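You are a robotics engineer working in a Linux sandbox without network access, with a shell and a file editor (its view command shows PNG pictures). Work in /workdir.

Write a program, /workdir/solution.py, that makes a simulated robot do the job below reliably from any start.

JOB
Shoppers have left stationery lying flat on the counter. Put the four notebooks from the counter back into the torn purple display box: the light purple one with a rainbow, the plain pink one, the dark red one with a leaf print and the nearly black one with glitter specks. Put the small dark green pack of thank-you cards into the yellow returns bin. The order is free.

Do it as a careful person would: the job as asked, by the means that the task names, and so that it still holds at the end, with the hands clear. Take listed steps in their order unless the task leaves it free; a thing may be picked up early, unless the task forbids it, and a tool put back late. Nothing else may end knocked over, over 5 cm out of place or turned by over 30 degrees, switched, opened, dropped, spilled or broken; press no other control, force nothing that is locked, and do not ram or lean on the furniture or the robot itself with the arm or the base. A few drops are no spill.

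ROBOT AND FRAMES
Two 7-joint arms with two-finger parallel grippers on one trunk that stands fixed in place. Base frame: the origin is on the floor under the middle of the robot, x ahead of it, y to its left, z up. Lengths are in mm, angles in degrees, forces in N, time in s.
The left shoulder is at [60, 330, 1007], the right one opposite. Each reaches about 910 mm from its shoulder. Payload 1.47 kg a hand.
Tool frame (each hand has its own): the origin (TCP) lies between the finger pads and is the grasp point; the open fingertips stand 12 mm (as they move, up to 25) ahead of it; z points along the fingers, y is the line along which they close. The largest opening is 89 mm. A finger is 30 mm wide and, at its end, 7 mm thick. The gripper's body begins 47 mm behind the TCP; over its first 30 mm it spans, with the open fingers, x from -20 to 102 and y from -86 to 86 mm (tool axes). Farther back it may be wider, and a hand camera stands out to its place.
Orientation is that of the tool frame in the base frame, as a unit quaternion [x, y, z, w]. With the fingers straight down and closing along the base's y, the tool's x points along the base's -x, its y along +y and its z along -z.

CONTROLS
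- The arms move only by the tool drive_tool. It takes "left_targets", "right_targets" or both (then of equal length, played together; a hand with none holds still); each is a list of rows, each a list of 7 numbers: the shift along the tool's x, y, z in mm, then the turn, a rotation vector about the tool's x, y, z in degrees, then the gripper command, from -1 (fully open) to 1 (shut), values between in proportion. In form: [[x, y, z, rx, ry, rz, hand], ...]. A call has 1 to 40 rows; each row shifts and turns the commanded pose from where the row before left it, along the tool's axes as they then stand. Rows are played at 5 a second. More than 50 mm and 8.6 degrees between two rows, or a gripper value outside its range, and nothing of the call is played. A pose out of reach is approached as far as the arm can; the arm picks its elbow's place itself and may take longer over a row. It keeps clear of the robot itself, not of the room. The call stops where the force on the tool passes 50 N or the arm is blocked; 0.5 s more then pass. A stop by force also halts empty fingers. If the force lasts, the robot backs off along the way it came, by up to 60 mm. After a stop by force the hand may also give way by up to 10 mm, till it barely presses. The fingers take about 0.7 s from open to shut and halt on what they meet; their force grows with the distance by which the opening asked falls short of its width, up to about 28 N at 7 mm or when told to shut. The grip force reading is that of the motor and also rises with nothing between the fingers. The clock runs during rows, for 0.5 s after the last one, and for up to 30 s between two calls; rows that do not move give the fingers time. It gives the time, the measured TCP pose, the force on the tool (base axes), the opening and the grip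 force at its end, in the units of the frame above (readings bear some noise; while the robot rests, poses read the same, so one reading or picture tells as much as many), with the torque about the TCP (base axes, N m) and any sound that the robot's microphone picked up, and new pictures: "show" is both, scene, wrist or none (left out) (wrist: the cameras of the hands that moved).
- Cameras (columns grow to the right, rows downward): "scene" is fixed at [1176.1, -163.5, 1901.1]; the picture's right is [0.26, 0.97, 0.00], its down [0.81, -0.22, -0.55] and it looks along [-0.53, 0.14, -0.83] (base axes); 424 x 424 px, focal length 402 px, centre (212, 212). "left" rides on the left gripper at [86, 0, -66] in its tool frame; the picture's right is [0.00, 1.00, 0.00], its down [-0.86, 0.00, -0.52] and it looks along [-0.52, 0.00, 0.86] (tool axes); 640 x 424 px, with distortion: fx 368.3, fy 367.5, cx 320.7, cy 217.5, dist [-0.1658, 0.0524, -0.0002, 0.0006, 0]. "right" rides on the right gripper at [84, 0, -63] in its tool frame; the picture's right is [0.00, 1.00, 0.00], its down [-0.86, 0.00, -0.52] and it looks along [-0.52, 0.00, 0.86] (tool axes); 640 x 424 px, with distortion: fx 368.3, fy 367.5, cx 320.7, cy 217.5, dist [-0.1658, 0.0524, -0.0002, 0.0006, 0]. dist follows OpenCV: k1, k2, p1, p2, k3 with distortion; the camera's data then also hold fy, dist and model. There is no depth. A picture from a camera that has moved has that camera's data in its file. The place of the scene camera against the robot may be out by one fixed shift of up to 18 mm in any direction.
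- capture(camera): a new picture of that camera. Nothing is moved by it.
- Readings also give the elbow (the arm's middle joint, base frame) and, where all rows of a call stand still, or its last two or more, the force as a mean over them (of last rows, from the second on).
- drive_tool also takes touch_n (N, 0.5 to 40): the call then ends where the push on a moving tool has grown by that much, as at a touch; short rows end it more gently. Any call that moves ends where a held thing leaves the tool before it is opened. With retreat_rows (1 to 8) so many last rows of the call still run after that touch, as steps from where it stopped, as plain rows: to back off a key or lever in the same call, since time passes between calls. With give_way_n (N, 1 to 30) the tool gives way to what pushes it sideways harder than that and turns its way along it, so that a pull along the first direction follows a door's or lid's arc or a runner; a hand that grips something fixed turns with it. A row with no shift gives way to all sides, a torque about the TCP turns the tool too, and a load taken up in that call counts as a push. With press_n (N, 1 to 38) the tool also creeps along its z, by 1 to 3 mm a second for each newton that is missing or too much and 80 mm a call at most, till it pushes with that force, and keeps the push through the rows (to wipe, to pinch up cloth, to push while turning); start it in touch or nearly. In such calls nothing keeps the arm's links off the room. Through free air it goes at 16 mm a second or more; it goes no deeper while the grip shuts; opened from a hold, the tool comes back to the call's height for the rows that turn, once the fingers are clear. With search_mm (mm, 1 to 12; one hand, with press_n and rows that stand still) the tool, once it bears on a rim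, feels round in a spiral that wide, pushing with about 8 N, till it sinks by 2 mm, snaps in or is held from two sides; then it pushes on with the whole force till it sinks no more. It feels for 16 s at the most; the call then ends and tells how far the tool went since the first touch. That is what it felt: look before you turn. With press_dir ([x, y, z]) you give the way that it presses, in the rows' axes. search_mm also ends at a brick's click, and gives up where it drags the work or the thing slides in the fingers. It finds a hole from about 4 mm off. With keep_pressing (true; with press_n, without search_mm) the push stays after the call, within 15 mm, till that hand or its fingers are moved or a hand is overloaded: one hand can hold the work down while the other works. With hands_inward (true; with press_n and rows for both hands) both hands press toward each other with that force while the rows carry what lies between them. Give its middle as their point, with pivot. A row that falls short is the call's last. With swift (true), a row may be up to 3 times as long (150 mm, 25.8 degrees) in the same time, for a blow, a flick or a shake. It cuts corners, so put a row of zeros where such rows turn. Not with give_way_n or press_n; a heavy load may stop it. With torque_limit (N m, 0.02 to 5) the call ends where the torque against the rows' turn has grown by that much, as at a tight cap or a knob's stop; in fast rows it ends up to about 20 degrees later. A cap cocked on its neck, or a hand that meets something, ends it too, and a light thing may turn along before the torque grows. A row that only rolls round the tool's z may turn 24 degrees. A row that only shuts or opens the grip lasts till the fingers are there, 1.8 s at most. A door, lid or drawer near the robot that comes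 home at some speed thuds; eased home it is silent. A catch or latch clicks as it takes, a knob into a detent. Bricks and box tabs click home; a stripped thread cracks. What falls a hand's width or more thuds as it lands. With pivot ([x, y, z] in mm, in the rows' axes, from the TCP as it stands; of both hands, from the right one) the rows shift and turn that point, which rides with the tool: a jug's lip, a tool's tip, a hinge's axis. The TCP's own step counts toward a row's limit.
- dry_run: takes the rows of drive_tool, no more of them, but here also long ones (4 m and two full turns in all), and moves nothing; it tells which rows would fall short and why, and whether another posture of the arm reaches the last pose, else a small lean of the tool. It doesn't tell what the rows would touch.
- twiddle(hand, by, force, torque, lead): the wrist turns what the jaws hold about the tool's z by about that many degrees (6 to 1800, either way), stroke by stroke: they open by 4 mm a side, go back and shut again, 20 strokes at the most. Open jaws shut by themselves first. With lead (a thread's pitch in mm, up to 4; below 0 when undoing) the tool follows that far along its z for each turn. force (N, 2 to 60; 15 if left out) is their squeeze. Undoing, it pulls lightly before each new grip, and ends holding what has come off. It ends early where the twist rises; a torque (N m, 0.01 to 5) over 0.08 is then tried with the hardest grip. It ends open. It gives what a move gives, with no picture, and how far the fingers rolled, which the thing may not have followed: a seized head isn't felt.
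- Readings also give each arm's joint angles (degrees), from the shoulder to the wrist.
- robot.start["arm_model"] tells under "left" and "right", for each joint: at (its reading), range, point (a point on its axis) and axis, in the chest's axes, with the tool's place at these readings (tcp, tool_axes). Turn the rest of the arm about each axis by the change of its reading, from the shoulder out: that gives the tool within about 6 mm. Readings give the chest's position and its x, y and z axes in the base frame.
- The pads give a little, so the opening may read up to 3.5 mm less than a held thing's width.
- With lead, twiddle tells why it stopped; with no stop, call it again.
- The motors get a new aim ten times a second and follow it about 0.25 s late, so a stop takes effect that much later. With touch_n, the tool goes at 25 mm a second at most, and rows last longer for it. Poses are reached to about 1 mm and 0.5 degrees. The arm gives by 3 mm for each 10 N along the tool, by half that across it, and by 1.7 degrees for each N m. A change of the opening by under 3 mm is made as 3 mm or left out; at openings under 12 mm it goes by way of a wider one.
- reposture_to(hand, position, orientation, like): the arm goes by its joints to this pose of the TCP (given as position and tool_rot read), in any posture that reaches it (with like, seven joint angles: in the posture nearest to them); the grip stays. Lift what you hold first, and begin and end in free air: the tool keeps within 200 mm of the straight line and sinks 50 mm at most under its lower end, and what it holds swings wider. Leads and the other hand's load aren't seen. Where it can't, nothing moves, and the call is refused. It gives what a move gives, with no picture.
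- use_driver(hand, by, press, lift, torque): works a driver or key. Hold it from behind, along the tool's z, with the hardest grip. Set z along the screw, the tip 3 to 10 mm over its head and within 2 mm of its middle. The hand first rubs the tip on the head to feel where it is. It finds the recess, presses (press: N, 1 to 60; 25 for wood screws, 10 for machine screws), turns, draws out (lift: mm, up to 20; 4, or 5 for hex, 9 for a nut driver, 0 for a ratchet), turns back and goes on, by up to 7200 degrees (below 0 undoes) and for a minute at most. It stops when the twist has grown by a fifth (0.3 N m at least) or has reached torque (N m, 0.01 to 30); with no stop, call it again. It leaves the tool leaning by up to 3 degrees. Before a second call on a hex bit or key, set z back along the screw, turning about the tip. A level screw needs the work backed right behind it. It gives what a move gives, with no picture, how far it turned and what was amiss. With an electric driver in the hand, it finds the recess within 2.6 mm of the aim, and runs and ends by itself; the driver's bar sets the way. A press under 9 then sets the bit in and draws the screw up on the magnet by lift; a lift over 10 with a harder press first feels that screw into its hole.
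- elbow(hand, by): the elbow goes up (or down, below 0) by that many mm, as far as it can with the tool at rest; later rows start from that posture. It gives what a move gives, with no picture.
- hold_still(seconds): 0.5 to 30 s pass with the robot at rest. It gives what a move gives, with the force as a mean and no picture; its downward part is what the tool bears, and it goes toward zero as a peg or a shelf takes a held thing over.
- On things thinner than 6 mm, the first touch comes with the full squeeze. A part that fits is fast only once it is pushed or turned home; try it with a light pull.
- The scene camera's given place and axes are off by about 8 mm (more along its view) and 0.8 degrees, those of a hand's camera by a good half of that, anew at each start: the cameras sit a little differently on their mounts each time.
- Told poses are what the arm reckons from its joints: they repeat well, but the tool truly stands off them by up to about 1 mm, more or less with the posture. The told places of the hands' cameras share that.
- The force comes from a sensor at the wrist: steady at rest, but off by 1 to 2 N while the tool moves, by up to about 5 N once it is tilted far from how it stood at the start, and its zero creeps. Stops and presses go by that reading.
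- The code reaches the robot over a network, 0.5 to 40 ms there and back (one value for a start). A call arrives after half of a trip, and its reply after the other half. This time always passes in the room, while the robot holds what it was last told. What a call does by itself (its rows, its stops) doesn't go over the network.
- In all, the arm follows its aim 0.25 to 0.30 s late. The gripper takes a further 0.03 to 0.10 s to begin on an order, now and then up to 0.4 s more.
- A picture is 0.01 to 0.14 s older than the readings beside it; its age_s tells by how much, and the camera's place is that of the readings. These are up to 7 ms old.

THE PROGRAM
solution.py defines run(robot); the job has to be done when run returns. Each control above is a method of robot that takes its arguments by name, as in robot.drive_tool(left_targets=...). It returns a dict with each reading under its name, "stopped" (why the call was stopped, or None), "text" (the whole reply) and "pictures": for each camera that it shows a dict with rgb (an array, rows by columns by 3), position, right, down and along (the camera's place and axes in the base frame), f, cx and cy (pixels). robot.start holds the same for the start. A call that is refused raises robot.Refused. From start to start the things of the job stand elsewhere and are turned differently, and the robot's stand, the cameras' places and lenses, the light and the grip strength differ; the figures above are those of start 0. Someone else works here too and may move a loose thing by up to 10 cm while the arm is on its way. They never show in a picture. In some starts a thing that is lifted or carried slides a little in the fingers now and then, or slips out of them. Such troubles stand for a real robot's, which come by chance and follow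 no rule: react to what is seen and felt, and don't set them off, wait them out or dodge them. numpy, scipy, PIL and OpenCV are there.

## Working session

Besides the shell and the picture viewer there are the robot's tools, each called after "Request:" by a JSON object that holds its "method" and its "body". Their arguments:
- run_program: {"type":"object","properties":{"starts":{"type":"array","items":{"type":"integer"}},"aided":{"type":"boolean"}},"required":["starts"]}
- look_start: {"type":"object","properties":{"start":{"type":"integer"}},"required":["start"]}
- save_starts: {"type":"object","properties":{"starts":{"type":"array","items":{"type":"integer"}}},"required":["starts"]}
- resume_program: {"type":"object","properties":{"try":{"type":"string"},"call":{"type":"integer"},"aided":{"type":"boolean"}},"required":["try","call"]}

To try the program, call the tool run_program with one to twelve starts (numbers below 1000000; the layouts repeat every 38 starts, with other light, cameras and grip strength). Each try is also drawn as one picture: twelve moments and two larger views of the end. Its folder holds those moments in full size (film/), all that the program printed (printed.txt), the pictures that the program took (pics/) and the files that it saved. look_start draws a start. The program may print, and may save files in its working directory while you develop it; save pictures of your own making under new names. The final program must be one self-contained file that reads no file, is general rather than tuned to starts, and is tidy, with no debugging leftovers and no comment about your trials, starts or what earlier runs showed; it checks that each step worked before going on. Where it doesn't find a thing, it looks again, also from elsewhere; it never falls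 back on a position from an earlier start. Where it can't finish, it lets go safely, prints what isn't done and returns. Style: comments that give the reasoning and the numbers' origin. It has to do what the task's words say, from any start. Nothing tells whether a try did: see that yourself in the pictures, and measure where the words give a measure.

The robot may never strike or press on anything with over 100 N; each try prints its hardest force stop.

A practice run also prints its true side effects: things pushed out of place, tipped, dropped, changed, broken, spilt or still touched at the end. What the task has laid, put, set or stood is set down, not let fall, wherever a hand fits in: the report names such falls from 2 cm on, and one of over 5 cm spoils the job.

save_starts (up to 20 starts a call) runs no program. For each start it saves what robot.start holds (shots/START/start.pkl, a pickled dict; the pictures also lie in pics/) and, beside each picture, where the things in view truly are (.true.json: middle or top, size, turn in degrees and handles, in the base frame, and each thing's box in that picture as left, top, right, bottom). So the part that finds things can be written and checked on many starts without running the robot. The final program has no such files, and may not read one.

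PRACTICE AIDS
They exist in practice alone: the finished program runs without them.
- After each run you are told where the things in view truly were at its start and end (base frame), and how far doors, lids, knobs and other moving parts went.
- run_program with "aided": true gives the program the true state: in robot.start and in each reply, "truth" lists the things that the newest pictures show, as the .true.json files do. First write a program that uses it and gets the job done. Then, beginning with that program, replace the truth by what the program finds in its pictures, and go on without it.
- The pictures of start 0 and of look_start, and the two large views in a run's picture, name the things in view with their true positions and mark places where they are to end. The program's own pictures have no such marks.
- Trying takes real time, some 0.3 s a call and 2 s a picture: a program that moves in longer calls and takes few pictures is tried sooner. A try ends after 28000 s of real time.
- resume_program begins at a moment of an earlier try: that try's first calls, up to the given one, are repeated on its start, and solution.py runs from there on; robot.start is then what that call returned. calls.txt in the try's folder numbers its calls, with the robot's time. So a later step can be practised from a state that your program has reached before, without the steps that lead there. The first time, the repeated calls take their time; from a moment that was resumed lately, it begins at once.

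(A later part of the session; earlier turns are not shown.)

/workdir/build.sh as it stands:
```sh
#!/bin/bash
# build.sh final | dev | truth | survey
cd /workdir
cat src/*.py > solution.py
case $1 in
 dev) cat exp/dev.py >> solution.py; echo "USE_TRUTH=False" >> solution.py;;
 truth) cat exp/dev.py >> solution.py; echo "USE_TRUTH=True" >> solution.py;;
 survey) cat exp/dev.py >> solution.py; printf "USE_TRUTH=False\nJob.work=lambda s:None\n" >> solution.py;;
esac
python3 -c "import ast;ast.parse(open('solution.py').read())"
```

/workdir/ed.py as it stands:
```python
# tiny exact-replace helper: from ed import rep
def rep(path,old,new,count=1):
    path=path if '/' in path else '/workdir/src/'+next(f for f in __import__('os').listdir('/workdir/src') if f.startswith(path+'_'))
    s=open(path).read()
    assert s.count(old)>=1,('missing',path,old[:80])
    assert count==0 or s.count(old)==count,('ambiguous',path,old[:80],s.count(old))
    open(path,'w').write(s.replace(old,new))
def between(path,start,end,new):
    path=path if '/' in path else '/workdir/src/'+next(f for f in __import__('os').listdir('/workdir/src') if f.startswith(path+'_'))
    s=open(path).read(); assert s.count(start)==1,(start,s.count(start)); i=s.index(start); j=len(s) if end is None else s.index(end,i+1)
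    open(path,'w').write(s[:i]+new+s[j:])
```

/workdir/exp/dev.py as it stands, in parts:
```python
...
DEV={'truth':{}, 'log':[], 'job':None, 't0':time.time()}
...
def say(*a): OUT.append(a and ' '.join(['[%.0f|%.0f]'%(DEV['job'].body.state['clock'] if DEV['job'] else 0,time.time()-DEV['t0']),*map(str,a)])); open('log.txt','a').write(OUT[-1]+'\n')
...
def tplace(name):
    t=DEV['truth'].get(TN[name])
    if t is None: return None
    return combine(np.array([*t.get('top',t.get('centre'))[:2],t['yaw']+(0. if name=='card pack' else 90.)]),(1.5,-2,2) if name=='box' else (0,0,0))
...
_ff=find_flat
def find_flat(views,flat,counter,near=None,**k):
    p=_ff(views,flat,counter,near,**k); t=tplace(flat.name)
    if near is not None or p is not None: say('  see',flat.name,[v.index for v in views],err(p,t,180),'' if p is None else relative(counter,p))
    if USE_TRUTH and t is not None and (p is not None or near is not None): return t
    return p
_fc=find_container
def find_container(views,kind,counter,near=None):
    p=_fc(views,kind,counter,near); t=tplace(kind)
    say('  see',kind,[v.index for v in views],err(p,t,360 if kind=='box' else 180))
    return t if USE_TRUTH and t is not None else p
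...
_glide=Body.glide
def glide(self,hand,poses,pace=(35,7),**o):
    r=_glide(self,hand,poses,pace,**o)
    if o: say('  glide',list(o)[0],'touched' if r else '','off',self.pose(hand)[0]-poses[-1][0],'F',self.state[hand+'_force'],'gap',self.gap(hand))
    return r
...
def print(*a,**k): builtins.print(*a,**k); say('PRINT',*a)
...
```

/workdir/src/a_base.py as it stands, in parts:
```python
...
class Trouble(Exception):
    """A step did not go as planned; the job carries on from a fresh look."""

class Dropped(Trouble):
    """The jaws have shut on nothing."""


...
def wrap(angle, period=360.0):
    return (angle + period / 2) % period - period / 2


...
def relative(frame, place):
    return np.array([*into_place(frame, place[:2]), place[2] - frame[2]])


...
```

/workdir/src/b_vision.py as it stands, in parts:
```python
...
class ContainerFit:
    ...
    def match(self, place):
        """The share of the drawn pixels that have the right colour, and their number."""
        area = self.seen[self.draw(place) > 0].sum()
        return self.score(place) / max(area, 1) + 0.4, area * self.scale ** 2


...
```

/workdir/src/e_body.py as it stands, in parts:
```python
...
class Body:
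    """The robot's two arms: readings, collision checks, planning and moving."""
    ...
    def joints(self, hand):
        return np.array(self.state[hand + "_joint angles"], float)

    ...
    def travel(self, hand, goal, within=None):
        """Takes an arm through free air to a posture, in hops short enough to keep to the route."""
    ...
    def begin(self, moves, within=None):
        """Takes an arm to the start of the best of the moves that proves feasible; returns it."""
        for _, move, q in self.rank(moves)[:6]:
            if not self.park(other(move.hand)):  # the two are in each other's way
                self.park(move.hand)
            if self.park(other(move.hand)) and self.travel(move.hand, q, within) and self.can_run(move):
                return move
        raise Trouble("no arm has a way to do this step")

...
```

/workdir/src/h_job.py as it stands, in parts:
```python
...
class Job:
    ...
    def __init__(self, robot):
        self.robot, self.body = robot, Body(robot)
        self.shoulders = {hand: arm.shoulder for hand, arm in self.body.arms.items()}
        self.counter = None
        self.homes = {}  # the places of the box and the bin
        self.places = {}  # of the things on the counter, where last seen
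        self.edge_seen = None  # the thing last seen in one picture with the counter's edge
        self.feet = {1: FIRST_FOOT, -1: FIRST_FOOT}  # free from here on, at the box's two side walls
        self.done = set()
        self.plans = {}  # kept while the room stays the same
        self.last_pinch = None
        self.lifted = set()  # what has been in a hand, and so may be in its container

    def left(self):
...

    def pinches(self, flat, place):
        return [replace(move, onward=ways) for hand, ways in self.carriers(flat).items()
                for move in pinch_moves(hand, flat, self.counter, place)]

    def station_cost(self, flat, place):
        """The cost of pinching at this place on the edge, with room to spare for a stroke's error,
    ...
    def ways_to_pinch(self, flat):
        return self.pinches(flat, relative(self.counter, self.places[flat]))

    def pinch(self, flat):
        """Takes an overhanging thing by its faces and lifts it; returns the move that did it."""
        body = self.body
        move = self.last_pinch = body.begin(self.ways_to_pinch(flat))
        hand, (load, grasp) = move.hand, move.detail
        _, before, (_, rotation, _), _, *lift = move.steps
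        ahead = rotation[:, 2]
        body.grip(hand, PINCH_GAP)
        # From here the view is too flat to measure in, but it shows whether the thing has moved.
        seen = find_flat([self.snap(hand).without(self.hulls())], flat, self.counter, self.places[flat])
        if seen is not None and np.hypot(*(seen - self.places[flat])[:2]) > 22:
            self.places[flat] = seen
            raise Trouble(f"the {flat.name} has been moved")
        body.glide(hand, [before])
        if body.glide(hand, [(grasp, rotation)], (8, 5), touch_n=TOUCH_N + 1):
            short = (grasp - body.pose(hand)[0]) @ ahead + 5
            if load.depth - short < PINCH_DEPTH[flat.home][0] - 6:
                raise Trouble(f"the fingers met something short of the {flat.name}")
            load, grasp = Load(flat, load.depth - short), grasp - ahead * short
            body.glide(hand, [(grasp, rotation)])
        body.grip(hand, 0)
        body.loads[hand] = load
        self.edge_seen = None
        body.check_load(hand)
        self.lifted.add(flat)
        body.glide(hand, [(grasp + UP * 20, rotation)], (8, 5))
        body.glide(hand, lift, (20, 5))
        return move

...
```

```bash
cd /workdir && cut -c1-170 runs/014_start3/log.txt | grep -v "edge\|glide" | awk 'NR<=130'
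```

```text
[0|0] find_counter call 0
[11|10]   begin -> left cost 0 q [ 22.4 -34.9 -37.3 109.8  10.7 101.7 -92.6] 
[11|10]   find_counter -> [222.  488.   -0.5] mounts [1.8 1.  3.5] [-1.5  0.   7.8]
[11|10] find_home box call 9
[11|12]   see box [0, 1, 3, 2, 4, 5] err [ 3.4 -2.  -0.5]
[14|14]   begin -> left cost 0 q [ 26.9 -14.3 -28.6 106.9  19.6  68.6 -60. ] 
[14|15]   see box [6] err [3.4 0.  0.2]
[14|15] find_home bin call 12
[14|16]   see bin [0, 1, 3, 2, 4, 5] err [26.4 -0.3 -1.5]
[18|18]   begin -> left cost 0 q [ 37.7  16.4 -13.5  77.1   5.2  55.9  -3.1] 
[18|19]   see bin [7] err [3.4 1.7 0.2]
[18|19]   see rainbow notebook [0, 1, 3, 2, 4, 5, 6, 7] err [ 1.2 -2.8  0.4] [  91.9 -295.    91.9]
[18|19]   see pink notebook [0, 1, 3, 2, 4, 5, 6, 7] err [ 0.9 -3.6  0.3] [ 64.6 -75.  116.8]
[18|19]   see leaf notebook [0, 1, 3, 2, 4, 5, 6, 7] err [-3.  -2.6 -0.5] [  99.4 -479.7    0. ]
[18|19]   see glitter notebook [0, 1, 3, 2, 4, 5, 6, 7] err [-3.7 -2.1 -0.5] [ 100.1 -629.2    0. ]
[18|20]   see card pack [0, 1, 3, 2, 4, 5, 6, 7] err [-7.3  0.2 -0.3] [  171.1 -1019.3    91.2]
[18|31] put_away pink notebook call 15
[18|32] slide pink notebook call 15
[37|46]   begin -> left cost 56 q [ 21.8 -21.  -37.7 121.1  -8.1  93.5  15.2] [ 24.1 -60.  120. ]
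[37|47]   see pink notebook [8] err [ 3.6  2.4 -0.6] [ 67.3 -68.9 116. ]
[46|54]   see pink notebook [9] err [3.  2.8 0.1] [ 27.1 -58.9 120.6]
[46|54] pinch pink notebook call 25
[49|57]   begin -> left cost 0 q [  19.3  -44.3 -113.3  132.9   14.5  103.6  -45. ] (np.int64(32), 34)
[51|58]   see pink notebook [10] err [0.3 5.4 0.1] [ 24.8 -56.3 120.6]
[59|66] stand left call 35
[64|75]   begin -> left cost 0 q [ 33.6 -42.9 -10.7 136.6  -7.2  85.7  28.3] (-1, 47.0)
[76|88] is_home pink notebook call 44
[76|88] find_home box call 44
[78|90]   begin -> left cost 0 q [ 31.4 -12.5  -7.1 106.5 -29.7  72.2  66.8] 
[80|92]   see box [11] err [1.9 0.  0.5]
[80|92]   inside pink notebook 11 True
[80|104] put_away rainbow notebook call 48
[80|105] slide rainbow notebook call 48
[102|124]   begin -> right cost 21 q [ 34.3  27.9  40.4  73.2 -17.9  85.2  71.4] [  24.1 -270.    60. ]
[102|125]   see rainbow notebook [12] err [ 2.3 -0.4  0. ] [  88.  -292.6   91.5]
[112|136]   see rainbow notebook [13] err [ 2.3 -2.3 -0.1] [  76.5 -235.5   73.5]
[112|136] slide rainbow notebook call 58
[116|140]   begin -> right cost 14 q [ 42.8  41.5  45.1  54.1 -28.   93.3  94.9] [  24.1 -270.    60. ]
[116|141]   see rainbow notebook [14] err [ 2.3 -1.2 -0.1] [  78.  -234.4   73.4]
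[124|150]   see rainbow notebook [15] err [ 1.9 -2.  -0.5] [  24.4 -267.7   60. ]
[124|150] pinch rainbow notebook call 67
[133|158]   begin -> left cost 0 q [ 59.7  25.7  37.1 126.1 -32.3 125.6 -93.5] (np.int64(32), -29)
[135|160]   see rainbow notebook [16] err [-6.9 -1.1  0.1] [  16.1 -266.9   60.6]
[143|168] stand left call 79
[149|177]   begin -> left cost 160 q [ 14.7 -29.6  -0.4 128.8  -0.2  80.7  16.9] (-1, 63.0)
[161|190] is_home rainbow notebook call 88
[161|190] find_home box call 88
[163|191]   begin -> left cost 0 q [ 17.5 -12.7   5.1 107.  -27.1  70.9  65. ] 
[164|193]   see box [17] err [1.9 1.  0.5]
[164|193]   inside rainbow notebook 17 True
[164|205] put_away leaf notebook call 92
[164|206] slide leaf notebook call 92
[187|227]   begin -> right cost 209 q [ 52.   -8.5  -1.3 113.3  -0.1  74.9  51.2] [  50. -330.   60.]
[187|227]   see leaf notebook [18] err [ 2.7 -0.6 -0.5] [ 101.6 -477.6    0.1]
[200|241]   see leaf notebook [19] err [ 1.4  2.6 -0.1] [  50.4 -329.9   59.4]
[200|241] slide leaf notebook call 102
[203|245]   begin -> right cost 10 q [51.5 14.8 15.7 86.1 -4.1 79.9 38.5] [  24.1 -300.    60. ]
[203|246]   see leaf notebook [20] err [ 2.5  1.5 -0.1] [  55.  -331.    59.4]
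[211|254]   see leaf notebook [21] err [2.4 0.5 0.1] [  25.2 -301.2   60.6]
[211|254] pinch leaf notebook call 111
[217|259]   begin -> left cost 0 q [  95.8   25.5   -0.9  119.6  -29.7  121.  -107. ] (np.int64(32), -29)
[218|261]   see leaf notebook [22] err [-6.5 -0.4  0.1] [  16.3 -302.2   60.6]
[226|268] stand left call 122
[233|278]   begin -> left cost 140 q [ 36.7 -31.2 -17.1 128.5  -8.9  81.7  25.9] (1, 54.0)
[245|294] is_home leaf notebook call 132
[245|294] find_home box call 132
[247|296]   begin -> left cost 0 q [ 34.7 -16.4 -34.9 107.9  16.7  67.3 -57.9] 
[249|298]   see box [23] err [ 3.4  0.  -0. ]
[249|298]   inside leaf notebook 23 True
[249|308] put_away glitter notebook call 136
[249|309] slide glitter notebook call 136
[274|333]   begin -> right cost 209 q [ 46.5 -29.1  -9.7 130.9  -4.8  77.8  39.6] [  50. -330.   60.]
[274|334]   see glitter notebook [24] err [ 2.7 -0.6 -0.5] [ 102.5 -627.6    0. ]
[288|348]   see glitter notebook [25] err [ 1.2  2.5 -0.9] [  52.2 -330.    60.6]
[288|348] slide glitter notebook call 147
[291|351]   begin -> right cost 10 q [50.8 15.1 16.5 85.7 -4.4 79.8 37.6] [  24.1 -300.    60. ]
[291|352]   see glitter notebook [26] err [ 1.9  1.  -0.6] [  57.4 -331.5   61. ]
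[299|360]   see glitter notebook [27] err [ 1.7  0.9 -0.5] [  29.5 -298.8   55. ]
[299|360] pinch glitter notebook call 156
[301|405] PRINT glitter notebook: no arm has a way to do this step
[301|405] recover call 157
[334|432] put_away card pack call 159
[334|433] slide card pack call 159
[350|448]   begin -> right cost 178 q [ 11.2 -22.1 -38.4 120.8 -13.7  77.2  67.3] [   50. -1140.   105.]
[350|449]   see card pack [28] err [-0.5 -3.8 -0.5] [  173.9 -1023.2    91. ]
[361|460]   see card pack [29] err [ 1.  -4.  -0.2] [   53.5 -1138.5   104.4]
[361|461] slide card pack call 169
[364|464]   begin -> right cost 10 q [  1.6 -24.1 -46.6 119.5 -17.8  78.1 -22.4] [   20.7 -1140.    105. ]
[364|465]   see card pack [30] err [ 3.8 -1.8 -0.8] [   54.8 -1136.2   103.8]
[372|473]   see card pack [31] err [ 3.2 -0.9 -1.5] [   23.7 -1141.6   105. ]
[372|473] pinch card pack call 178
[375|476]   begin -> right cost 0 q [   9.   -38.7 -119.6  130.3   38.9   87.4  -47.7] (np.int64(21), 16)
[377|477]   see card pack [32] err [-5.8 -2.7 -1.5] [   14.7 -1143.5   105.1]
[385|484] lay right call 188
[394|498]   begin -> right cost 0 q [ 83.8  19.1 -52.  106.3 -47.7  30.1  -6.9] (array([ 1. , -0.2,  0. ]), 90)
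[407|511] is_home card pack call 199
[407|511] find_home bin call 199
[409|513]   begin -> right cost 0 q [ 47.6  14.5 -22.1  80.3   7.7  55.5  -4.3] 
[410|515]   see bin [33] err [3.4 0.7 0.2]
[410|515]   inside card pack 33 True
[410|519] find glitter notebook call 203
[418|525]   begin -> right cost 0 q [  55.    20.6   -2.8   78.6   30.5   90.9 -109.7] 
[418|525]   see glitter notebook [34] [248.5 188.2  54.4] [  18.3 -299.5   55. ]
[418|525] put_away glitter notebook call 207
[418|526] pinch glitter notebook call 207
[426|532]   begin -> left cost 0 q [ 41.1  45.2  63.2 120.6 -36.6 138.9 -75.9] (np.int64(32), -34)
[428|533]   see glitter notebook [35] NONE 
[435|540] stand left call 219
[442|550]   begin -> left cost 230 q [  8.6 -28.3   4.1 127.9   1.7  80.4  13.7] (1, 70.0)
[454|561] is_home glitter notebook call 229
[454|561] find_home box call 229
[456|563]   begin -> left cost 0 q [  9.7 -12.7  11.8 106.9 -25.2  70.1  63.9] 
[457|565]   see box [36] err [1.9 1.  0.2]
[457|565]   inside glitter notebook 36 True
[460|566] end
```

View /workdir/runs/014_start3/film.png

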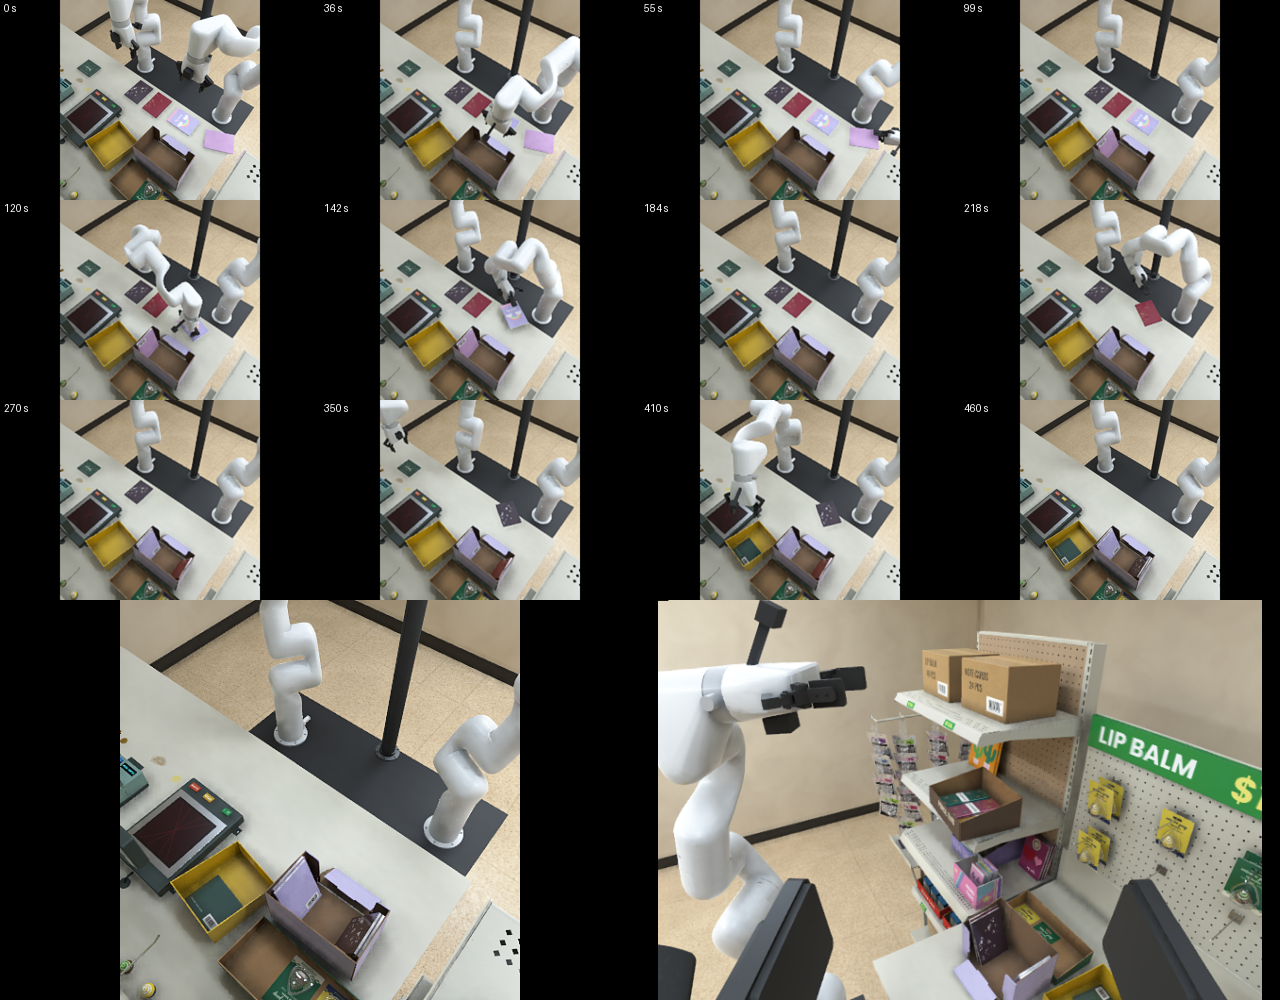

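```bash
cd /workdir && cat > sm.py <<'EOF'
# sm.py run-prefix: anomalies of the tries
import sys,glob,re
for d in sorted(glob.glob(f'/workdir/runs/{sys.argv[1]}*')):
    try: L=open(d+'/log.txt').read().split('\n')
    except OSError: continue
    n=lambda k:sum(bool(re.match(r'\[\S+\] '+k+' ',l)) for l in L)
    print(d.split('/')[-1],L[-2],'slides',n('slide'),'finds',n('find'),'pinches',n('pinch'),'homes',n('is_home'),'ok',sum('inside' in l and 'True' in l for l in L))
    last=None;k=0
    for l in L:
        if re.search('PRINT|STOP|REFUSED|SOUND|dry_run|False|MOVED|see (box|bin).*NONE|put_back|deviates',l):
            if 'STOP' in l and 'left the tool' in l and len(sys.argv)<3: continue
            t=l.split('] ',1)[1][:40]
            if t!=last and k<14: print('    ',l[:150]); k+=1
            last=t
EOF
python3 sm.py 014; cat > tmp/e5.py <<'EOF'
from ed import *
rep('h','''    def pinches(self, flat, place):
        return''','''    def pinches(self, flat, place):
        if any(np.hypot(*(place - bad)[:2]) < 45 and abs(wrap(place - bad, 180)[2]) < 12
               for bad in self.shunned):
            return []
        return''')
rep('h','''        move = self.last_pinch = body.begin(self.ways_to_pinch(flat))
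''','''        self.shunned.append(relative(self.counter, self.places[flat]))
        move = self.last_pinch = body.begin(self.pinches(flat, self.shunned[-1], anyway=True))
        self.shunned.pop()
''') if 0 else None
rep('h','''        move = self.last_pinch = body.begin(self.ways_to_pinch(flat))
''','''        try:
            move = self.last_pinch = body.begin(self.ways_to_pinch(flat))
        except NoWay:
            self.shunned.append(relative(self.counter, self.places[flat]))
            raise
''')
rep('h','''        self.last_pinch = None
''','''        self.last_pinch = None
        self.shunned = []  # places on the edge that no arm could get to after all
''')
rep('e','raise Trouble("no arm has a way to do this step")','raise NoWay("no arm has a way to do this step")')
rep('a','''class Dropped(Trouble):''','''class NoWay(Trouble):
    """No arm gets to where a step begins."""


class Dropped(Trouble):''')
rep('exp/dev.py',"def find_flat(views,flat,counter,near=None,**k):\n    p=_ff(views,flat,counter,near,**k); t=tplace(flat.name)\n","def find_flat(views,flat,counter,near=None,**k):\n    p=_ff(views,flat,counter,near,**k); t=tplace(flat.name)\n    o=DEV['job'].places.get(flat)\n    if p is not None and o is not None and np.hypot(*(p-o)[:2])>22: say('  MOVED',flat.name,[v.index for v in views],(p-o)[:2],round(wrap(p[2]-o[2],180)))\n")
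rep('exp/dev.py',"    say('  see',kind,","    if p is not None and kind in DEV['job'].homes and np.hypot(*(p-DEV['job'].homes[kind])[:2])>9: say('  MOVED',kind,p-DEV['job'].homes[kind])\n    say('  see',kind,")
rep('exp/dev.py',"def glide(self,hand,poses,pace=(35,7),**o):","_travel=Body.travel\ndef travel(self,hand,goal,within=None):\n    r=_travel(self,hand,goal,within)\n    if not r: say('  REFUSED no route',hand,self.joints(hand),goal)\n    return r\nBody.travel=travel\ndef glide(self,hand,poses,pace=(35,7),**o):")
EOF
python3 tmp/e5.py; ./build.sh dev
```

```text
014_start0 [364|418] end slides 8 finds 0 pinches 5 homes 5 ok 5
     [46|53] REFUSED reposture_to it found no way there; nothing moved
     [212|251]   hop deviates left [ 104.5   88.9 -113.2   83.8   21.1  104.1   13.4] [  4.7 -17.1  15.5   0.6 -16.5  -3.6  13.9] 2.1s
     [227|269]   hop deviates left [  76.3   78.9 -131.6   95.4   66.8   98.3    6.3] [ 18.2 -25.   16.2   2.9 -28.6 -22.4  13.9] 1.7s
     [306|357]   inside glitter notebook 29 False
014_start3 [460|566] end slides 9 finds 1 pinches 6 homes 5 ok 5
     [301|405] PRINT glitter notebook: no arm has a way to do this step
```

Request:
{"method": "run_program", "body": {"starts": [1,2,4,5,15,16]}}

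```text
start 1: the program ran to its end; ended at 471 s after 287 calls; force stops 0; side effects: none; picture: runs/015_start1/film.png
truly, at the start (base frame, mm): rainbow notebook middle [297.0, -330.0, 863.0], turned -7.0 degrees; torn display box top [511.0, -240.0, 863.0], turned -90.0 degrees; plain notebook middle [249.0, -79.0, 863.0], turned -77.0 degrees; leaf notebook middle [270.0, -490.0, 863.0], turned -90.0 degrees; glitter notebook middle [293.0, -649.0, 863.0], turned 74.0 degrees; small thank-you card pack middle [250.0, -931.0, 865.0], turned 18.0 degrees; returns bin middle [565.0, -502.0, 902.0], turned 3.0 degrees; pencil tin tray middle [637.0, 158.0, 1225.0], turned -90.0 degrees; torn box flap middle [405.0, -248.0, 870.0], turned to -0.0 degrees (shut 88.0, open 0.0); torn display box middle [510.0, -240.0, 944.0], turned -90.0 degrees; memo pad middle [610.0, 75.0, 926.0], turned -90.0 degrees; memo pad middle [623.0, 71.0, 926.0], turned -90.0 degrees
truly, at the end (base frame, mm): rainbow notebook middle [511.0, -325.0, 935.0], turned 2.0 degrees; torn display box top [511.0, -240.0, 863.0], turned -90.0 degrees; plain notebook middle [504.0, -158.0, 936.0], turned -176.0 degrees; leaf notebook middle [513.0, -146.0, 937.0], turned 5.0 degrees; glitter notebook middle [517.0, -338.0, 937.0], turned 2.0 degrees; small thank-you card pack middle [571.0, -458.0, 868.0], turned -176.0 degrees; returns bin middle [566.0, -502.0, 902.0], turned 3.0 degrees
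truly, parts that move: torn box flap turns from 88 (shut) to 0 (open) degrees: -0 at the start, -0 to -0 on the way, -0 at the end; price checker switch turns from -12 (shut) to 12 (open) degrees: 12 at the start, 12 to 12 on the way, 12 at the end; void key slides from 0 (shut) to 3 (open) mm: -0 at the start, -0 to -0 on the way, -0 at the end; clear key slides from 0 (shut) to 3 (open) mm: -0 at the start, -0 to -0 on the way, -0 at the end; left counter cupboard door turns from 0 (shut) to 108 (open) degrees: 0 at the start, 0 to 0 on the way, 0 at the end; top stock chest drawer slides from 0 (shut) to 615 (open) mm: 0 at the start, 0 to 0 on the way, 0 at the end; second stock chest drawer slides from 0 (shut) to 615 (open) mm: 0 at the start, 0 to 0 on the way, 0 at the end; right counter cupboard door turns from 0 (shut) to 108 (open) degrees: 0 at the start, 0 to 0 on the way, 0 at the end
rainbow notebook: the rainbow notebook is not in the right hand
pink notebook: no arm has a way to do this step

start 2: the program ran to its end; ended at 377 s after 220 calls; force stops 0; side effects: none; picture: runs/015_start2/film.png
truly, at the start (base frame, mm): rainbow notebook middle [394.0, 36.0, 863.0], turned 122.0 degrees; torn display box top [491.0, 208.0, 863.0], turned 139.0 degrees; plain notebook middle [247.0, 167.0, 863.0], turned 50.0 degrees; leaf notebook middle [512.0, -68.0, 863.0], turned 134.0 degrees; glitter notebook middle [640.0, -209.0, 863.0], turned -41.0 degrees; small thank-you card pack middle [807.0, -322.0, 865.0], turned -90.0 degrees; returns bin middle [754.0, 112.0, 902.0], turned 125.0 degrees; torn display box middle [491.0, 209.0, 944.0], turned 139.0 degrees
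truly, at the end (base frame, mm): rainbow notebook middle [564.0, 144.0, 938.0], turned -128.0 degrees; torn display box top [491.0, 208.0, 863.0], turned 139.0 degrees; plain notebook middle [424.0, 263.0, 936.0], turned 50.0 degrees; leaf notebook middle [416.0, 272.0, 937.0], turned -130.0 degrees; glitter notebook middle [553.0, 154.0, 936.0], turned 52.0 degrees; small thank-you card pack middle [789.0, 136.0, 868.0], turned -55.0 degrees; returns bin middle [754.0, 112.0, 902.0], turned 125.0 degrees; sealed note card case middle [424.0, 721.0, 1600.0], turned -44.0 degrees
truly, parts that move: torn box flap turns from 88 (shut) to 0 (open) degrees: -0 at the start, -0 to -0 on the way, -0 at the end; top stock chest drawer slides from 0 (shut) to 615 (open) mm: 0 at the start, 0 to 0 on the way, 0 at the end; price checker switch turns from -12 (shut) to 12 (open) degrees: 12 at the start, 12 to 12 on the way, 12 at the end; void key slides from 0 (shut) to 3 (open) mm: -0 at the start, -0 to -0 on the way, -0 at the end; clear key slides from 0 (shut) to 3 (open) mm: -0 at the start, -0 to -0 on the way, -0 at the end; second stock chest drawer slides from 0 (shut) to 615 (open) mm: 0 at the start, 0 to 0 on the way, 0 at the end; print key slides from 0 (shut) to 3 (open) mm: -0 at the start, -0 to -0 on the way, -0 at the end; left counter cupboard door turns from 0 (shut) to 108 (open) degrees: 0 at the start, 0 to 0 on the way, 0 at the end

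start 4: the program ran to its end; ended at 477 s after 275 calls; force stops 0; side effects: none; picture: runs/015_start4/film.png
truly, at the start (base frame, mm): rainbow notebook middle [337.0, 112.0, 863.0], turned 86.0 degrees; torn display box top [595.0, 293.0, 863.0], turned -86.0 degrees; plain notebook middle [336.0, 246.0, 863.0], turned -88.0 degrees; leaf notebook middle [370.0, -40.0, 863.0], turned -90.0 degrees; glitter notebook middle [397.0, -182.0, 863.0], turned 99.0 degrees; small thank-you card pack middle [476.0, -459.0, 865.0], turned -165.0 degrees; returns bin middle [572.0, 23.0, 902.0], turned 98.0 degrees; torn box flap middle [490.0, 277.0, 870.0], turned to -0.0 degrees (shut 88.0, open 0.0); price checker switch middle [556.0, -213.0, 899.0], turned to 12.0 degrees (shut -12.0, open 12.0); torn display box middle [594.0, 293.0, 944.0], turned -86.0 degrees; void key middle [556.0, -290.0, 898.0], slid to -0.0 (shut 0.0, open 3.0); clear key middle [556.0, -350.0, 898.0], slid to -0.0 (shut 0.0, open 3.0)
truly, at the end (base frame, mm): rainbow notebook middle [613.0, 207.0, 936.0], turned -174.0 degrees; torn display box top [595.0, 292.0, 863.0], turned -86.0 degrees; plain notebook middle [612.0, 230.0, 934.0], turned 6.0 degrees; leaf notebook middle [612.0, 222.0, 934.0], turned 6.0 degrees; glitter notebook middle [614.0, 195.0, 937.0], turned 6.0 degrees; small thank-you card pack middle [623.0, 15.0, 868.0], turned -85.0 degrees; returns bin middle [580.0, 26.0, 902.0], turned 95.0 degrees
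truly, parts that move: torn box flap turns from 88 (shut) to 0 (open) degrees: -0 at the start, -0 to 84.5 on the way, 84.5 at the end; price checker switch turns from -12 (shut) to 12 (open) degrees: 12 at the start, 12 to 12 on the way, 12 at the end; void key slides from 0 (shut) to 3 (open) mm: -0 at the start, -0 to -0 on the way, -0 at the end; clear key slides from 0 (shut) to 3 (open) mm: -0 at the start, -0 to -0 on the way, -0 at the end; left counter cupboard door turns from 0 (shut) to 108 (open) degrees: 0 at the start, 0 to 0 on the way, 0 at the end; print key slides from 0 (shut) to 3 (open) mm: -0 at the start, -0 to -0 on the way, -0 at the end; second stock chest drawer slides from 0 (shut) to 615 (open) mm: 0 at the start, 0 to 0 on the way, 0 at the end; top stock chest drawer slides from 0 (shut) to 615 (open) mm: 0 at the start, 0 to 0 on the way, 0 at the end
pink notebook: the pink notebook is not in the left hand

start 5: the program ran to its end; ended at 537 s after 343 calls; force stops 0; side effects: none; picture: runs/015_start5/film.png
truly, at the start (base frame, mm): rainbow notebook middle [274.0, -243.0, 863.0], turned -96.0 degrees; torn display box top [511.0, -190.0, 863.0], turned -90.0 degrees; plain notebook middle [292.0, -96.0, 863.0], turned -87.0 degrees; leaf notebook middle [284.0, -454.0, 863.0], turned -93.0 degrees; glitter notebook middle [270.0, -590.0, 863.0], turned -90.0 degrees; small thank-you card pack middle [280.0, -728.0, 865.0], turned 52.0 degrees; returns bin middle [520.0, -448.0, 902.0], turned -76.0 degrees; torn box flap middle [405.0, -198.0, 870.0], turned to -0.0 degrees (shut 88.0, open 0.0); torn display box middle [510.0, -190.0, 944.0], turned -90.0 degrees; sealed pencil tin middle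 [637.0, 208.0, 1184.0], turned -97.0 degrees; pencil tin tray middle [637.0, 208.0, 1225.0], turned -90.0 degrees; memo pad middle [610.0, 125.0, 926.0], turned -90.0 degrees
truly, at the end (base frame, mm): rainbow notebook middle [498.0, -106.0, 936.0], turned -176.0 degrees; plain notebook middle [529.0, -278.0, 936.0], turned 1.0 degrees; glitter notebook middle [513.0, -95.0, 937.0], turned 4.0 degrees; small thank-you card pack middle [563.0, -439.0, 868.0], turned 104.0 degrees; returns bin middle [521.0, -448.0, 902.0], turned -76.0 degrees
truly, parts that move: torn box flap turns from 88 (shut) to 0 (open) degrees: -0 at the start, -0 to -0 on the way, -0 at the end; price checker switch turns from -12 (shut) to 12 (open) degrees: 12 at the start, 12 to 12 on the way, 12 at the end; void key slides from 0 (shut) to 3 (open) mm: -0 at the start, -0 to -0 on the way, -0 at the end; clear key slides from 0 (shut) to 3 (open) mm: -0 at the start, -0 to -0 on the way, -0 at the end; left counter cupboard door turns from 0 (shut) to 108 (open) degrees: 0 at the start, 0 to 0 on the way, 0 at the end; top stock chest drawer slides from 0 (shut) to 615 (open) mm: 0 at the start, 0 to 0 on the way, 0 at the end; second stock chest drawer slides from 0 (shut) to 615 (open) mm: 0 at the start, 0 to 0 on the way, 0 at the end; right counter cupboard door turns from 0 (shut) to 108 (open) degrees: 0 at the start, 0 to 0 on the way, 0 at the end
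glitter notebook: it does not show in the box
rainbow notebook: the rainbow notebook is not in the right hand
rainbow notebook: the rainbow notebook is not in the right hand
rainbow notebook: the rainbow notebook is not in the right hand

start 15: the program ran to its end; ended at 369 s after 221 calls; force stops 0; side effects: none; picture: runs/015_start15/film.png
truly, at the start (base frame, mm): rainbow notebook middle [455.0, 12.0, 863.0], turned -141.0 degrees; torn display box top [566.0, 227.0, 863.0], turned -45.0 degrees; plain notebook middle [257.0, 144.0, 863.0], turned -144.0 degrees; leaf notebook middle [573.0, -120.0, 863.0], turned -45.0 degrees; glitter notebook middle [679.0, -226.0, 863.0], turned -45.0 degrees; small thank-you card pack middle [825.0, -249.0, 865.0], turned 132.0 degrees; returns bin middle [735.0, 29.0, 902.0], turned 119.0 degrees; torn box flap middle [497.0, 146.0, 870.0], turned to -0.0 degrees (shut 88.0, open 0.0); torn display box middle [566.0, 227.0, 944.0], turned -45.0 degrees; sealed pencil tin middle [374.0, 598.0, 1184.0], turned -52.0 degrees
truly, at the end (base frame, mm): rainbow notebook middle [631.0, 172.0, 935.0], turned 46.0 degrees; torn display box top [566.0, 226.0, 863.0], turned -45.0 degrees; plain notebook middle [623.0, 175.0, 935.0], turned -134.0 degrees; leaf notebook middle [624.0, 148.0, 936.0], turned -134.0 degrees; glitter notebook middle [498.0, 290.0, 937.0], turned 50.0 degrees; small thank-you card pack middle [769.0, 58.0, 868.0], turned -61.0 degrees; returns bin middle [736.0, 29.0, 902.0], turned 119.0 degrees
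truly, parts that move: torn box flap turns from 88 (shut) to 0 (open) degrees: -0 at the start, -0 to -0 on the way, -0 at the end; price checker switch turns from -12 (shut) to 12 (open) degrees: 12 at the start, 12 to 12 on the way, 12 at the end; void key slides from 0 (shut) to 3 (open) mm: -0 at the start, -0 to -0 on the way, -0 at the end; clear key slides from 0 (shut) to 3 (open) mm: -0 at the start, -0 to -0 on the way, -0 at the end; top stock chest drawer slides from 0 (shut) to 615 (open) mm: 0 at the start, 0 to 0 on the way, 0 at the end; second stock chest drawer slides from 0 (shut) to 615 (open) mm: 0 at the start, 0 to 0 on the way, 0 at the end; left counter cupboard door turns from 0 (shut) to 108 (open) degrees: 0 at the start, 0 to 0 on the way, 0 at the end; label printer lid turns from 0 (shut) to 110 (open) degrees: -0 at the start, -0 to -0 on the way, -0 at the end

start 16: the program ran to its end; ended at 509 s after 333 calls; force stops 0; side effects: none; picture: runs/015_start16/film.png
truly, at the start (base frame, mm): rainbow notebook middle [247.0, -263.0, 863.0], turned -178.0 degrees; torn display box top [449.0, -190.0, 863.0], turned 83.0 degrees; plain notebook middle [239.0, -87.0, 863.0], turned -98.0 degrees; leaf notebook middle [246.0, -451.0, 863.0], turned -92.0 degrees; glitter notebook middle [326.0, -613.0, 863.0], turned 168.0 degrees; small thank-you card pack middle [309.0, -891.0, 865.0], turned 147.0 degrees; returns bin middle [586.0, -447.0, 902.0], turned -95.0 degrees; torn display box middle [450.0, -190.0, 944.0], turned 83.0 degrees; memo pad middle [610.0, 125.0, 926.0], turned -90.0 degrees; memo pad middle [623.0, 121.0, 926.0], turned -90.0 degrees
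truly, at the end (base frame, mm): rainbow notebook middle [469.0, -105.0, 936.0], turned -5.0 degrees; torn display box top [449.0, -190.0, 863.0], turned 83.0 degrees; plain notebook middle [453.0, -274.0, 936.0], turned -3.0 degrees; leaf notebook middle [448.0, -285.0, 937.0], turned 177.0 degrees; glitter notebook middle [457.0, -92.0, 937.0], turned -5.0 degrees; small thank-you card pack middle [626.0, -450.0, 868.0], turned 85.0 degrees; returns bin middle [586.0, -447.0, 902.0], turned -95.0 degrees
truly, parts that move: torn box flap turns from 88 (shut) to 0 (open) degrees: -0 at the start, -0 to -0 on the way, -0 at the end; price checker switch turns from -12 (shut) to 12 (open) degrees: 12 at the start, 12 to 12 on the way, 12 at the end; void key slides from 0 (shut) to 3 (open) mm: -0 at the start, -0 to -0 on the way, -0 at the end; clear key slides from 0 (shut) to 3 (open) mm: -0 at the start, -0 to -0 on the way, -0 at the end; left counter cupboard door turns from 0 (shut) to 108 (open) degrees: 0 at the start, 0 to 0 on the way, 0 at the end; top stock chest drawer slides from 0 (shut) to 615 (open) mm: 0 at the start, 0 to 0 on the way, 0 at the end; second stock chest drawer slides from 0 (shut) to 615 (open) mm: 0 at the start, 0 to 0 on the way, 0 at the end; print key slides from 0 (shut) to 3 (open) mm: -0 at the start, -0 to -0 on the way, -0 at the end
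```

```bash
cd /workdir && python3 sm.py 015
```

```text
015_start1 [471|614] end slides 13 finds 2 pinches 7 homes 6 ok 5
     [186|273] PRINT rainbow notebook: the rainbow notebook is not in the right hand
     [231|327] PRINT pink notebook: no arm has a way to do this step
     [302|408]   MOVED rainbow notebook [30] [113.8 148.7] 55
     [309|419]   inside rainbow notebook 31 False
     [312|422]   inside rainbow notebook 32 False
015_start15 [369|484] end slides 9 finds 0 pinches 5 homes 5 ok 5
     [92|138]   MOVED rainbow notebook [13] [ 196.9 -121. ] 3
     [316|421]   MOVED box [-6.5  6.5 -0.2]
015_start16 [509|651] end slides 21 finds 1 pinches 5 homes 5 ok 5
     [449|584]   MOVED card pack [53] [ 43.8 -12.7] -1
015_start2 [377|486] end slides 8 finds 0 pinches 5 homes 5 ok 5
     [335|443]   hop deviates right [ -67.9   51.8   48.8  152.   -37.9  -73.6 -124.7] [-21.8  30.7  20.1   5.   10.3  18.5 -36.8] 3.0s
015_start4 [477|623] end slides 11 finds 1 pinches 6 homes 6 ok 5
     [168|237] PRINT pink notebook: the pink notebook is not in the left hand
     [199|280]   MOVED rainbow notebook [20] [29.3 15.7] -1
     [251|339]   MOVED pink notebook [24] [ 98.1 -41.6] -33
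     [413|546]   MOVED bin [10.5  3.5 -2.2]
     [420|556]   inside pink notebook 37 False
     [424|559]   inside pink notebook 38 False
015_start5 [537|681] end slides 14 finds 3 pinches 8 homes 9 ok 5
     [137|201]   inside glitter notebook 15 False
     [140|204]   inside glitter notebook 16 False
     [140|205] PRINT glitter notebook: it does not show in the box
     [198|280] PRINT rainbow notebook: the rainbow notebook is not in the right hand
     [347|455]   inside rainbow notebook 34 False
     [350|458]   inside rainbow notebook 35 False
     [352|462]   MOVED rainbow notebook [36] [ 24.  100.7] -37
     [400|518] PRINT rainbow notebook: the rainbow notebook is not in the right hand
     [409|528]   inside rainbow notebook 42 False
     [411|531]   inside rainbow notebook 43 False
     [411|532]   MOVED rainbow notebook [43] [112.5 184.2] 55
     [462|591] PRINT rainbow notebook: the rainbow notebook is not in the right hand
     [471|601]   inside rainbow notebook 50 False
     [473|604]   inside rainbow notebook 51 False
```

View /workdir/runs/015_start4/film.png

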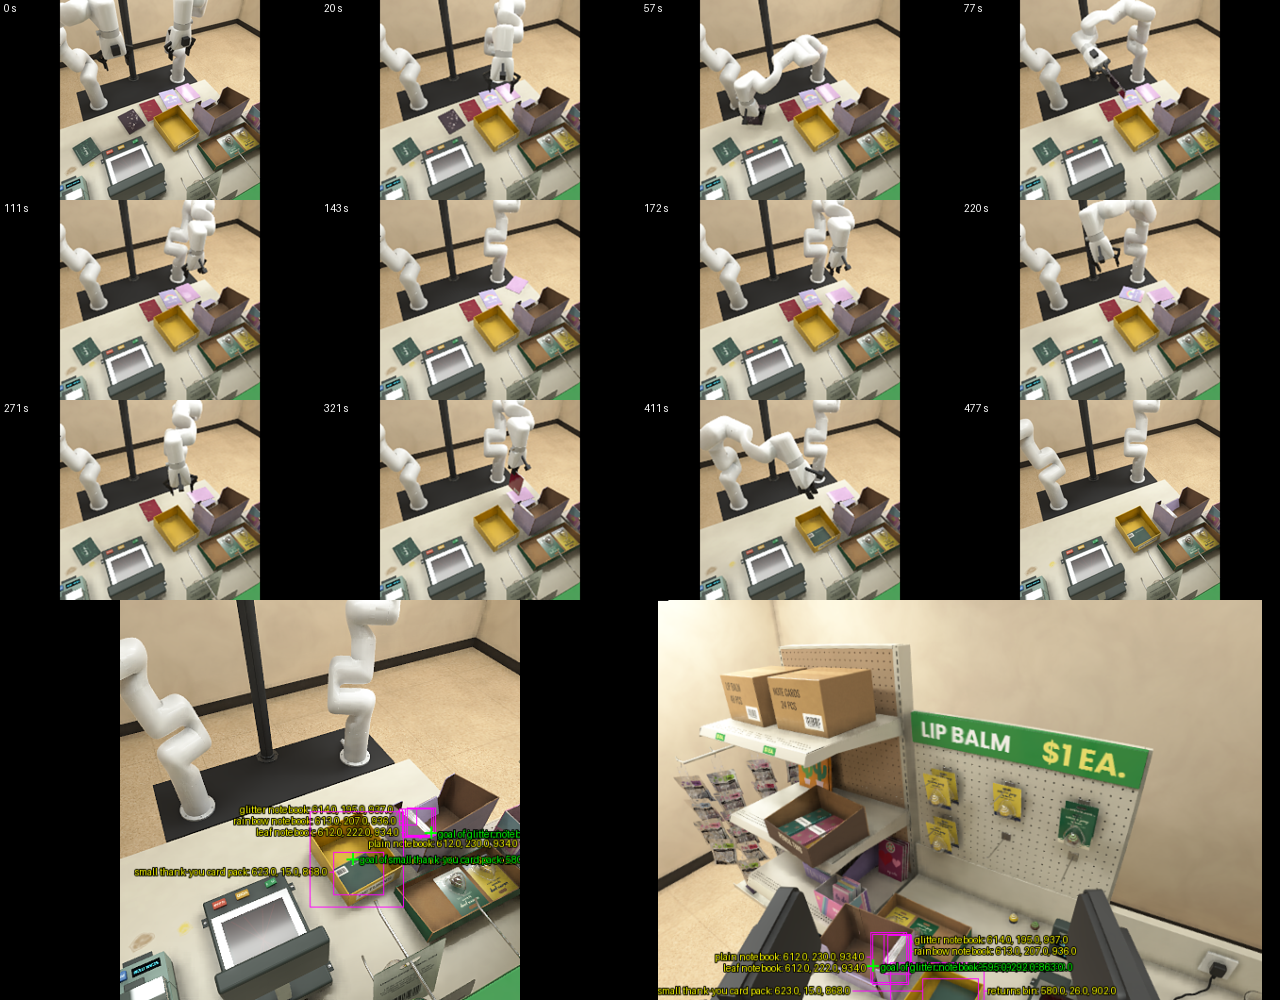

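```bash
cd /workdir && for d in 015_start5 015_start1 015_start4; do echo == $d; grep -B7 "is not in the" runs/$d/log.txt | grep -v " edge" | cut -c1-165; done
```

```text
== 015_start5
[181|258] pinch rainbow notebook call 102
[184|261]   begin -> right cost 0 q [-66.6  28.9 -46.5 126.5  31.7 127.8  88.4] (np.int64(32), -29)
[185|263]   see rainbow notebook [21] [ 198.4 -473.5   43.8] [  23.4 -507.5   43.8]
[189|266]   glide touch_n  off [0.2 0.1 0.5] F [-0.1, -0.3, -0.1] gap 40.0
[193|271] stand right call 112
[193|279]   STOP reposture_to stopped (right hand): the held thing left the tool; the commanded pose is now the measured one
[198|280] PRINT rainbow notebook: the rainbow notebook is not in the right hand
--
[383|499] pinch rainbow notebook call 230
[387|502]   begin -> right cost 0 q [  10.5  -36.2 -121.   131.3   17.7  107.2  -52.8] (np.int64(32), 29)
[388|504]   see rainbow notebook [41] [ 212.3 -470.7   43.5] [  37.3 -504.7   43.5]
[392|507]   glide touch_n  off [-0.5  0.4 -0.2] F [0.1, 0.0, -0.8] gap 40.0
[396|512] stand right call 240
[396|517]   STOP reposture_to stopped (right hand): the held thing left the tool; the commanded pose is now the measured one
[400|518] PRINT rainbow notebook: the rainbow notebook is not in the right hand
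--
[444|573] pinch rainbow notebook call 274
[448|576]   begin -> right cost 0 q [  10.1  -36.2 -120.6  131.3   17.5  107.2  -52.6] (np.int64(32), 29)
[449|578]   see rainbow notebook [49] [ 211.2 -467.9   44.1] [  36.2 -501.9   44.1]
[453|581]   glide touch_n  off [-0.3 -0.6  0.8] F [0.1, -0.4, -0.9] gap 40.0
[457|585] stand right call 284
[457|590]   STOP reposture_to stopped (right hand): the held thing left the tool; the commanded pose is now the measured one
[462|591] PRINT rainbow notebook: the rainbow notebook is not in the right hand
== 015_start1
[169|251] pinch rainbow notebook call 97
[173|255]   begin -> right cost 0 q [   8.8  -43.1 -117.2  128.4   15.3  106.2  -46.9] (np.int64(32), 29)
[174|257]   see rainbow notebook [20] [ 206.4 -491.3   44.8] [  31.8 -481.7   45.3]
[178|260]   glide touch_n  off [ 0.6  1.1 -0.4] F [2.0, 0.7, 2.3] gap 39.6
[182|265] stand right call 107
[182|272]   STOP reposture_to stopped (right hand): the held thing left the tool; the commanded pose is now the measured one
[186|273] PRINT rainbow notebook: the rainbow notebook is not in the right hand
== 015_start4
[139|202] pinch pink notebook call 80
[148|210]   begin -> left cost 0 q [  -9.2   40.7  -77.3  142.7   41.5  134.7 -104.6] (np.int64(32), 29)
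[149|211]   see pink notebook [18] [297.6 346.9 119.5] [ 26.9 -92.1 119.7]
[153|215]   glide touch_n  off [-0.1  0.4  0.1] F [0.2, 0.5, 0.2] gap 40.1
[157|219] stand left call 92
[165|236]   STOP reposture_to stopped (left hand): the held thing left the tool; the commanded pose is now the measured one
[168|237] PRINT pink notebook: the pink notebook is not in the left hand
```

```bash
cd /workdir && sed -n 108,118p runs/015_start5/calls.txt | cut -c1-330; ls runs/015_start5 runs/015_start5/film; grep -A4 "pinch glitter" runs/015_start5/log.txt | cut -c1-150;  grep -A8 "stand right" runs/015_start5/log.txt | grep "begin\|glide" | cut -c1-150 | head
```

```text
108 186.7 s drive_tool
109 189.2 s drive_tool
110 190.3 s drive_tool
111 191.4 s drive_tool
112 193.0 s drive_tool
113 197.3 s reposture_to
114 198.3 s hold_still
115 199.3 s drive_tool
116 200.4 s drive_tool
117 201.4 s drive_tool
118 216.9 s reposture_to
runs/015_start5:
calls.txt
film
film.png
log.txt
pics
printed.txt
solution.py
views.pkl

runs/015_start5/film:
00_0s.png
01_40s.png
02_58s.png
03_99s.png
04_126s.png
05_159s.png
06_197s.png
07_247s.png
08_307s.png
09_381s.png
10_448s.png
11_537s.png
[102|159] pinch glitter notebook call 56
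[106|162]   begin -> right cost 0 q [   5.1  -40.6 -120.2  127.9   24.9   99.6  -47.6] (np.int64(31), 23)
[107|164]   see glitter notebook [14] [ 213.5 -566.4   27.1] [  39.  -600.4   27.1]
[112|168]   glide touch_n  off [ 0.2  1.3 -0.5] F [0.1, -0.2, -0.1] gap 40.4
[116|172] stand right call 66
[62|102]   begin -> right cost 0 q [  6.5 -47.2  15.4 138.   11.5  88.1  14.2] (-1, 47.0)
[69|112]   glide touch_n touched off [0.9 0.1 9.6] F [0.0, 0.4, -0.2] gap 6.8
[75|119]   begin -> right cost 0 q [ -0.2 -21.   26.7 112.6 -16.4  68.4  57.9] 
[121|182]   begin -> right cost 0 q [ 17.8 -45.8   8.  138.1   5.7  87.3  20.6] (1, 47.0)
[129|192]   glide touch_n touched off [-0.1 -0.4  8.8] F [-0.1, 0.1, 0.6] gap 6.8
[136|199]   begin -> right cost 0 q [ 21.3 -18.8   9.6 112.4 -24.6  71.1  64. ] 
[223|312]   begin -> left cost 251 q [ 26.7  -1.6  32.5 105.7   0.7  75.7 122.1] [  50. -240.  -60.]
[269|366]   begin -> right cost 160 q [  9.4 -35.1  11.  132.    6.3  82.6  14.7] (-1, 63.0)
[276|374]   glide touch_n touched off [-0.3 -0.3 15.7] F [0.1, 0.3, -0.7] gap 6.8
[282|379]   begin -> right cost 0 q [ 11.6 -19.6  17.  112.8 -21.4  69.7  61.6] 
```

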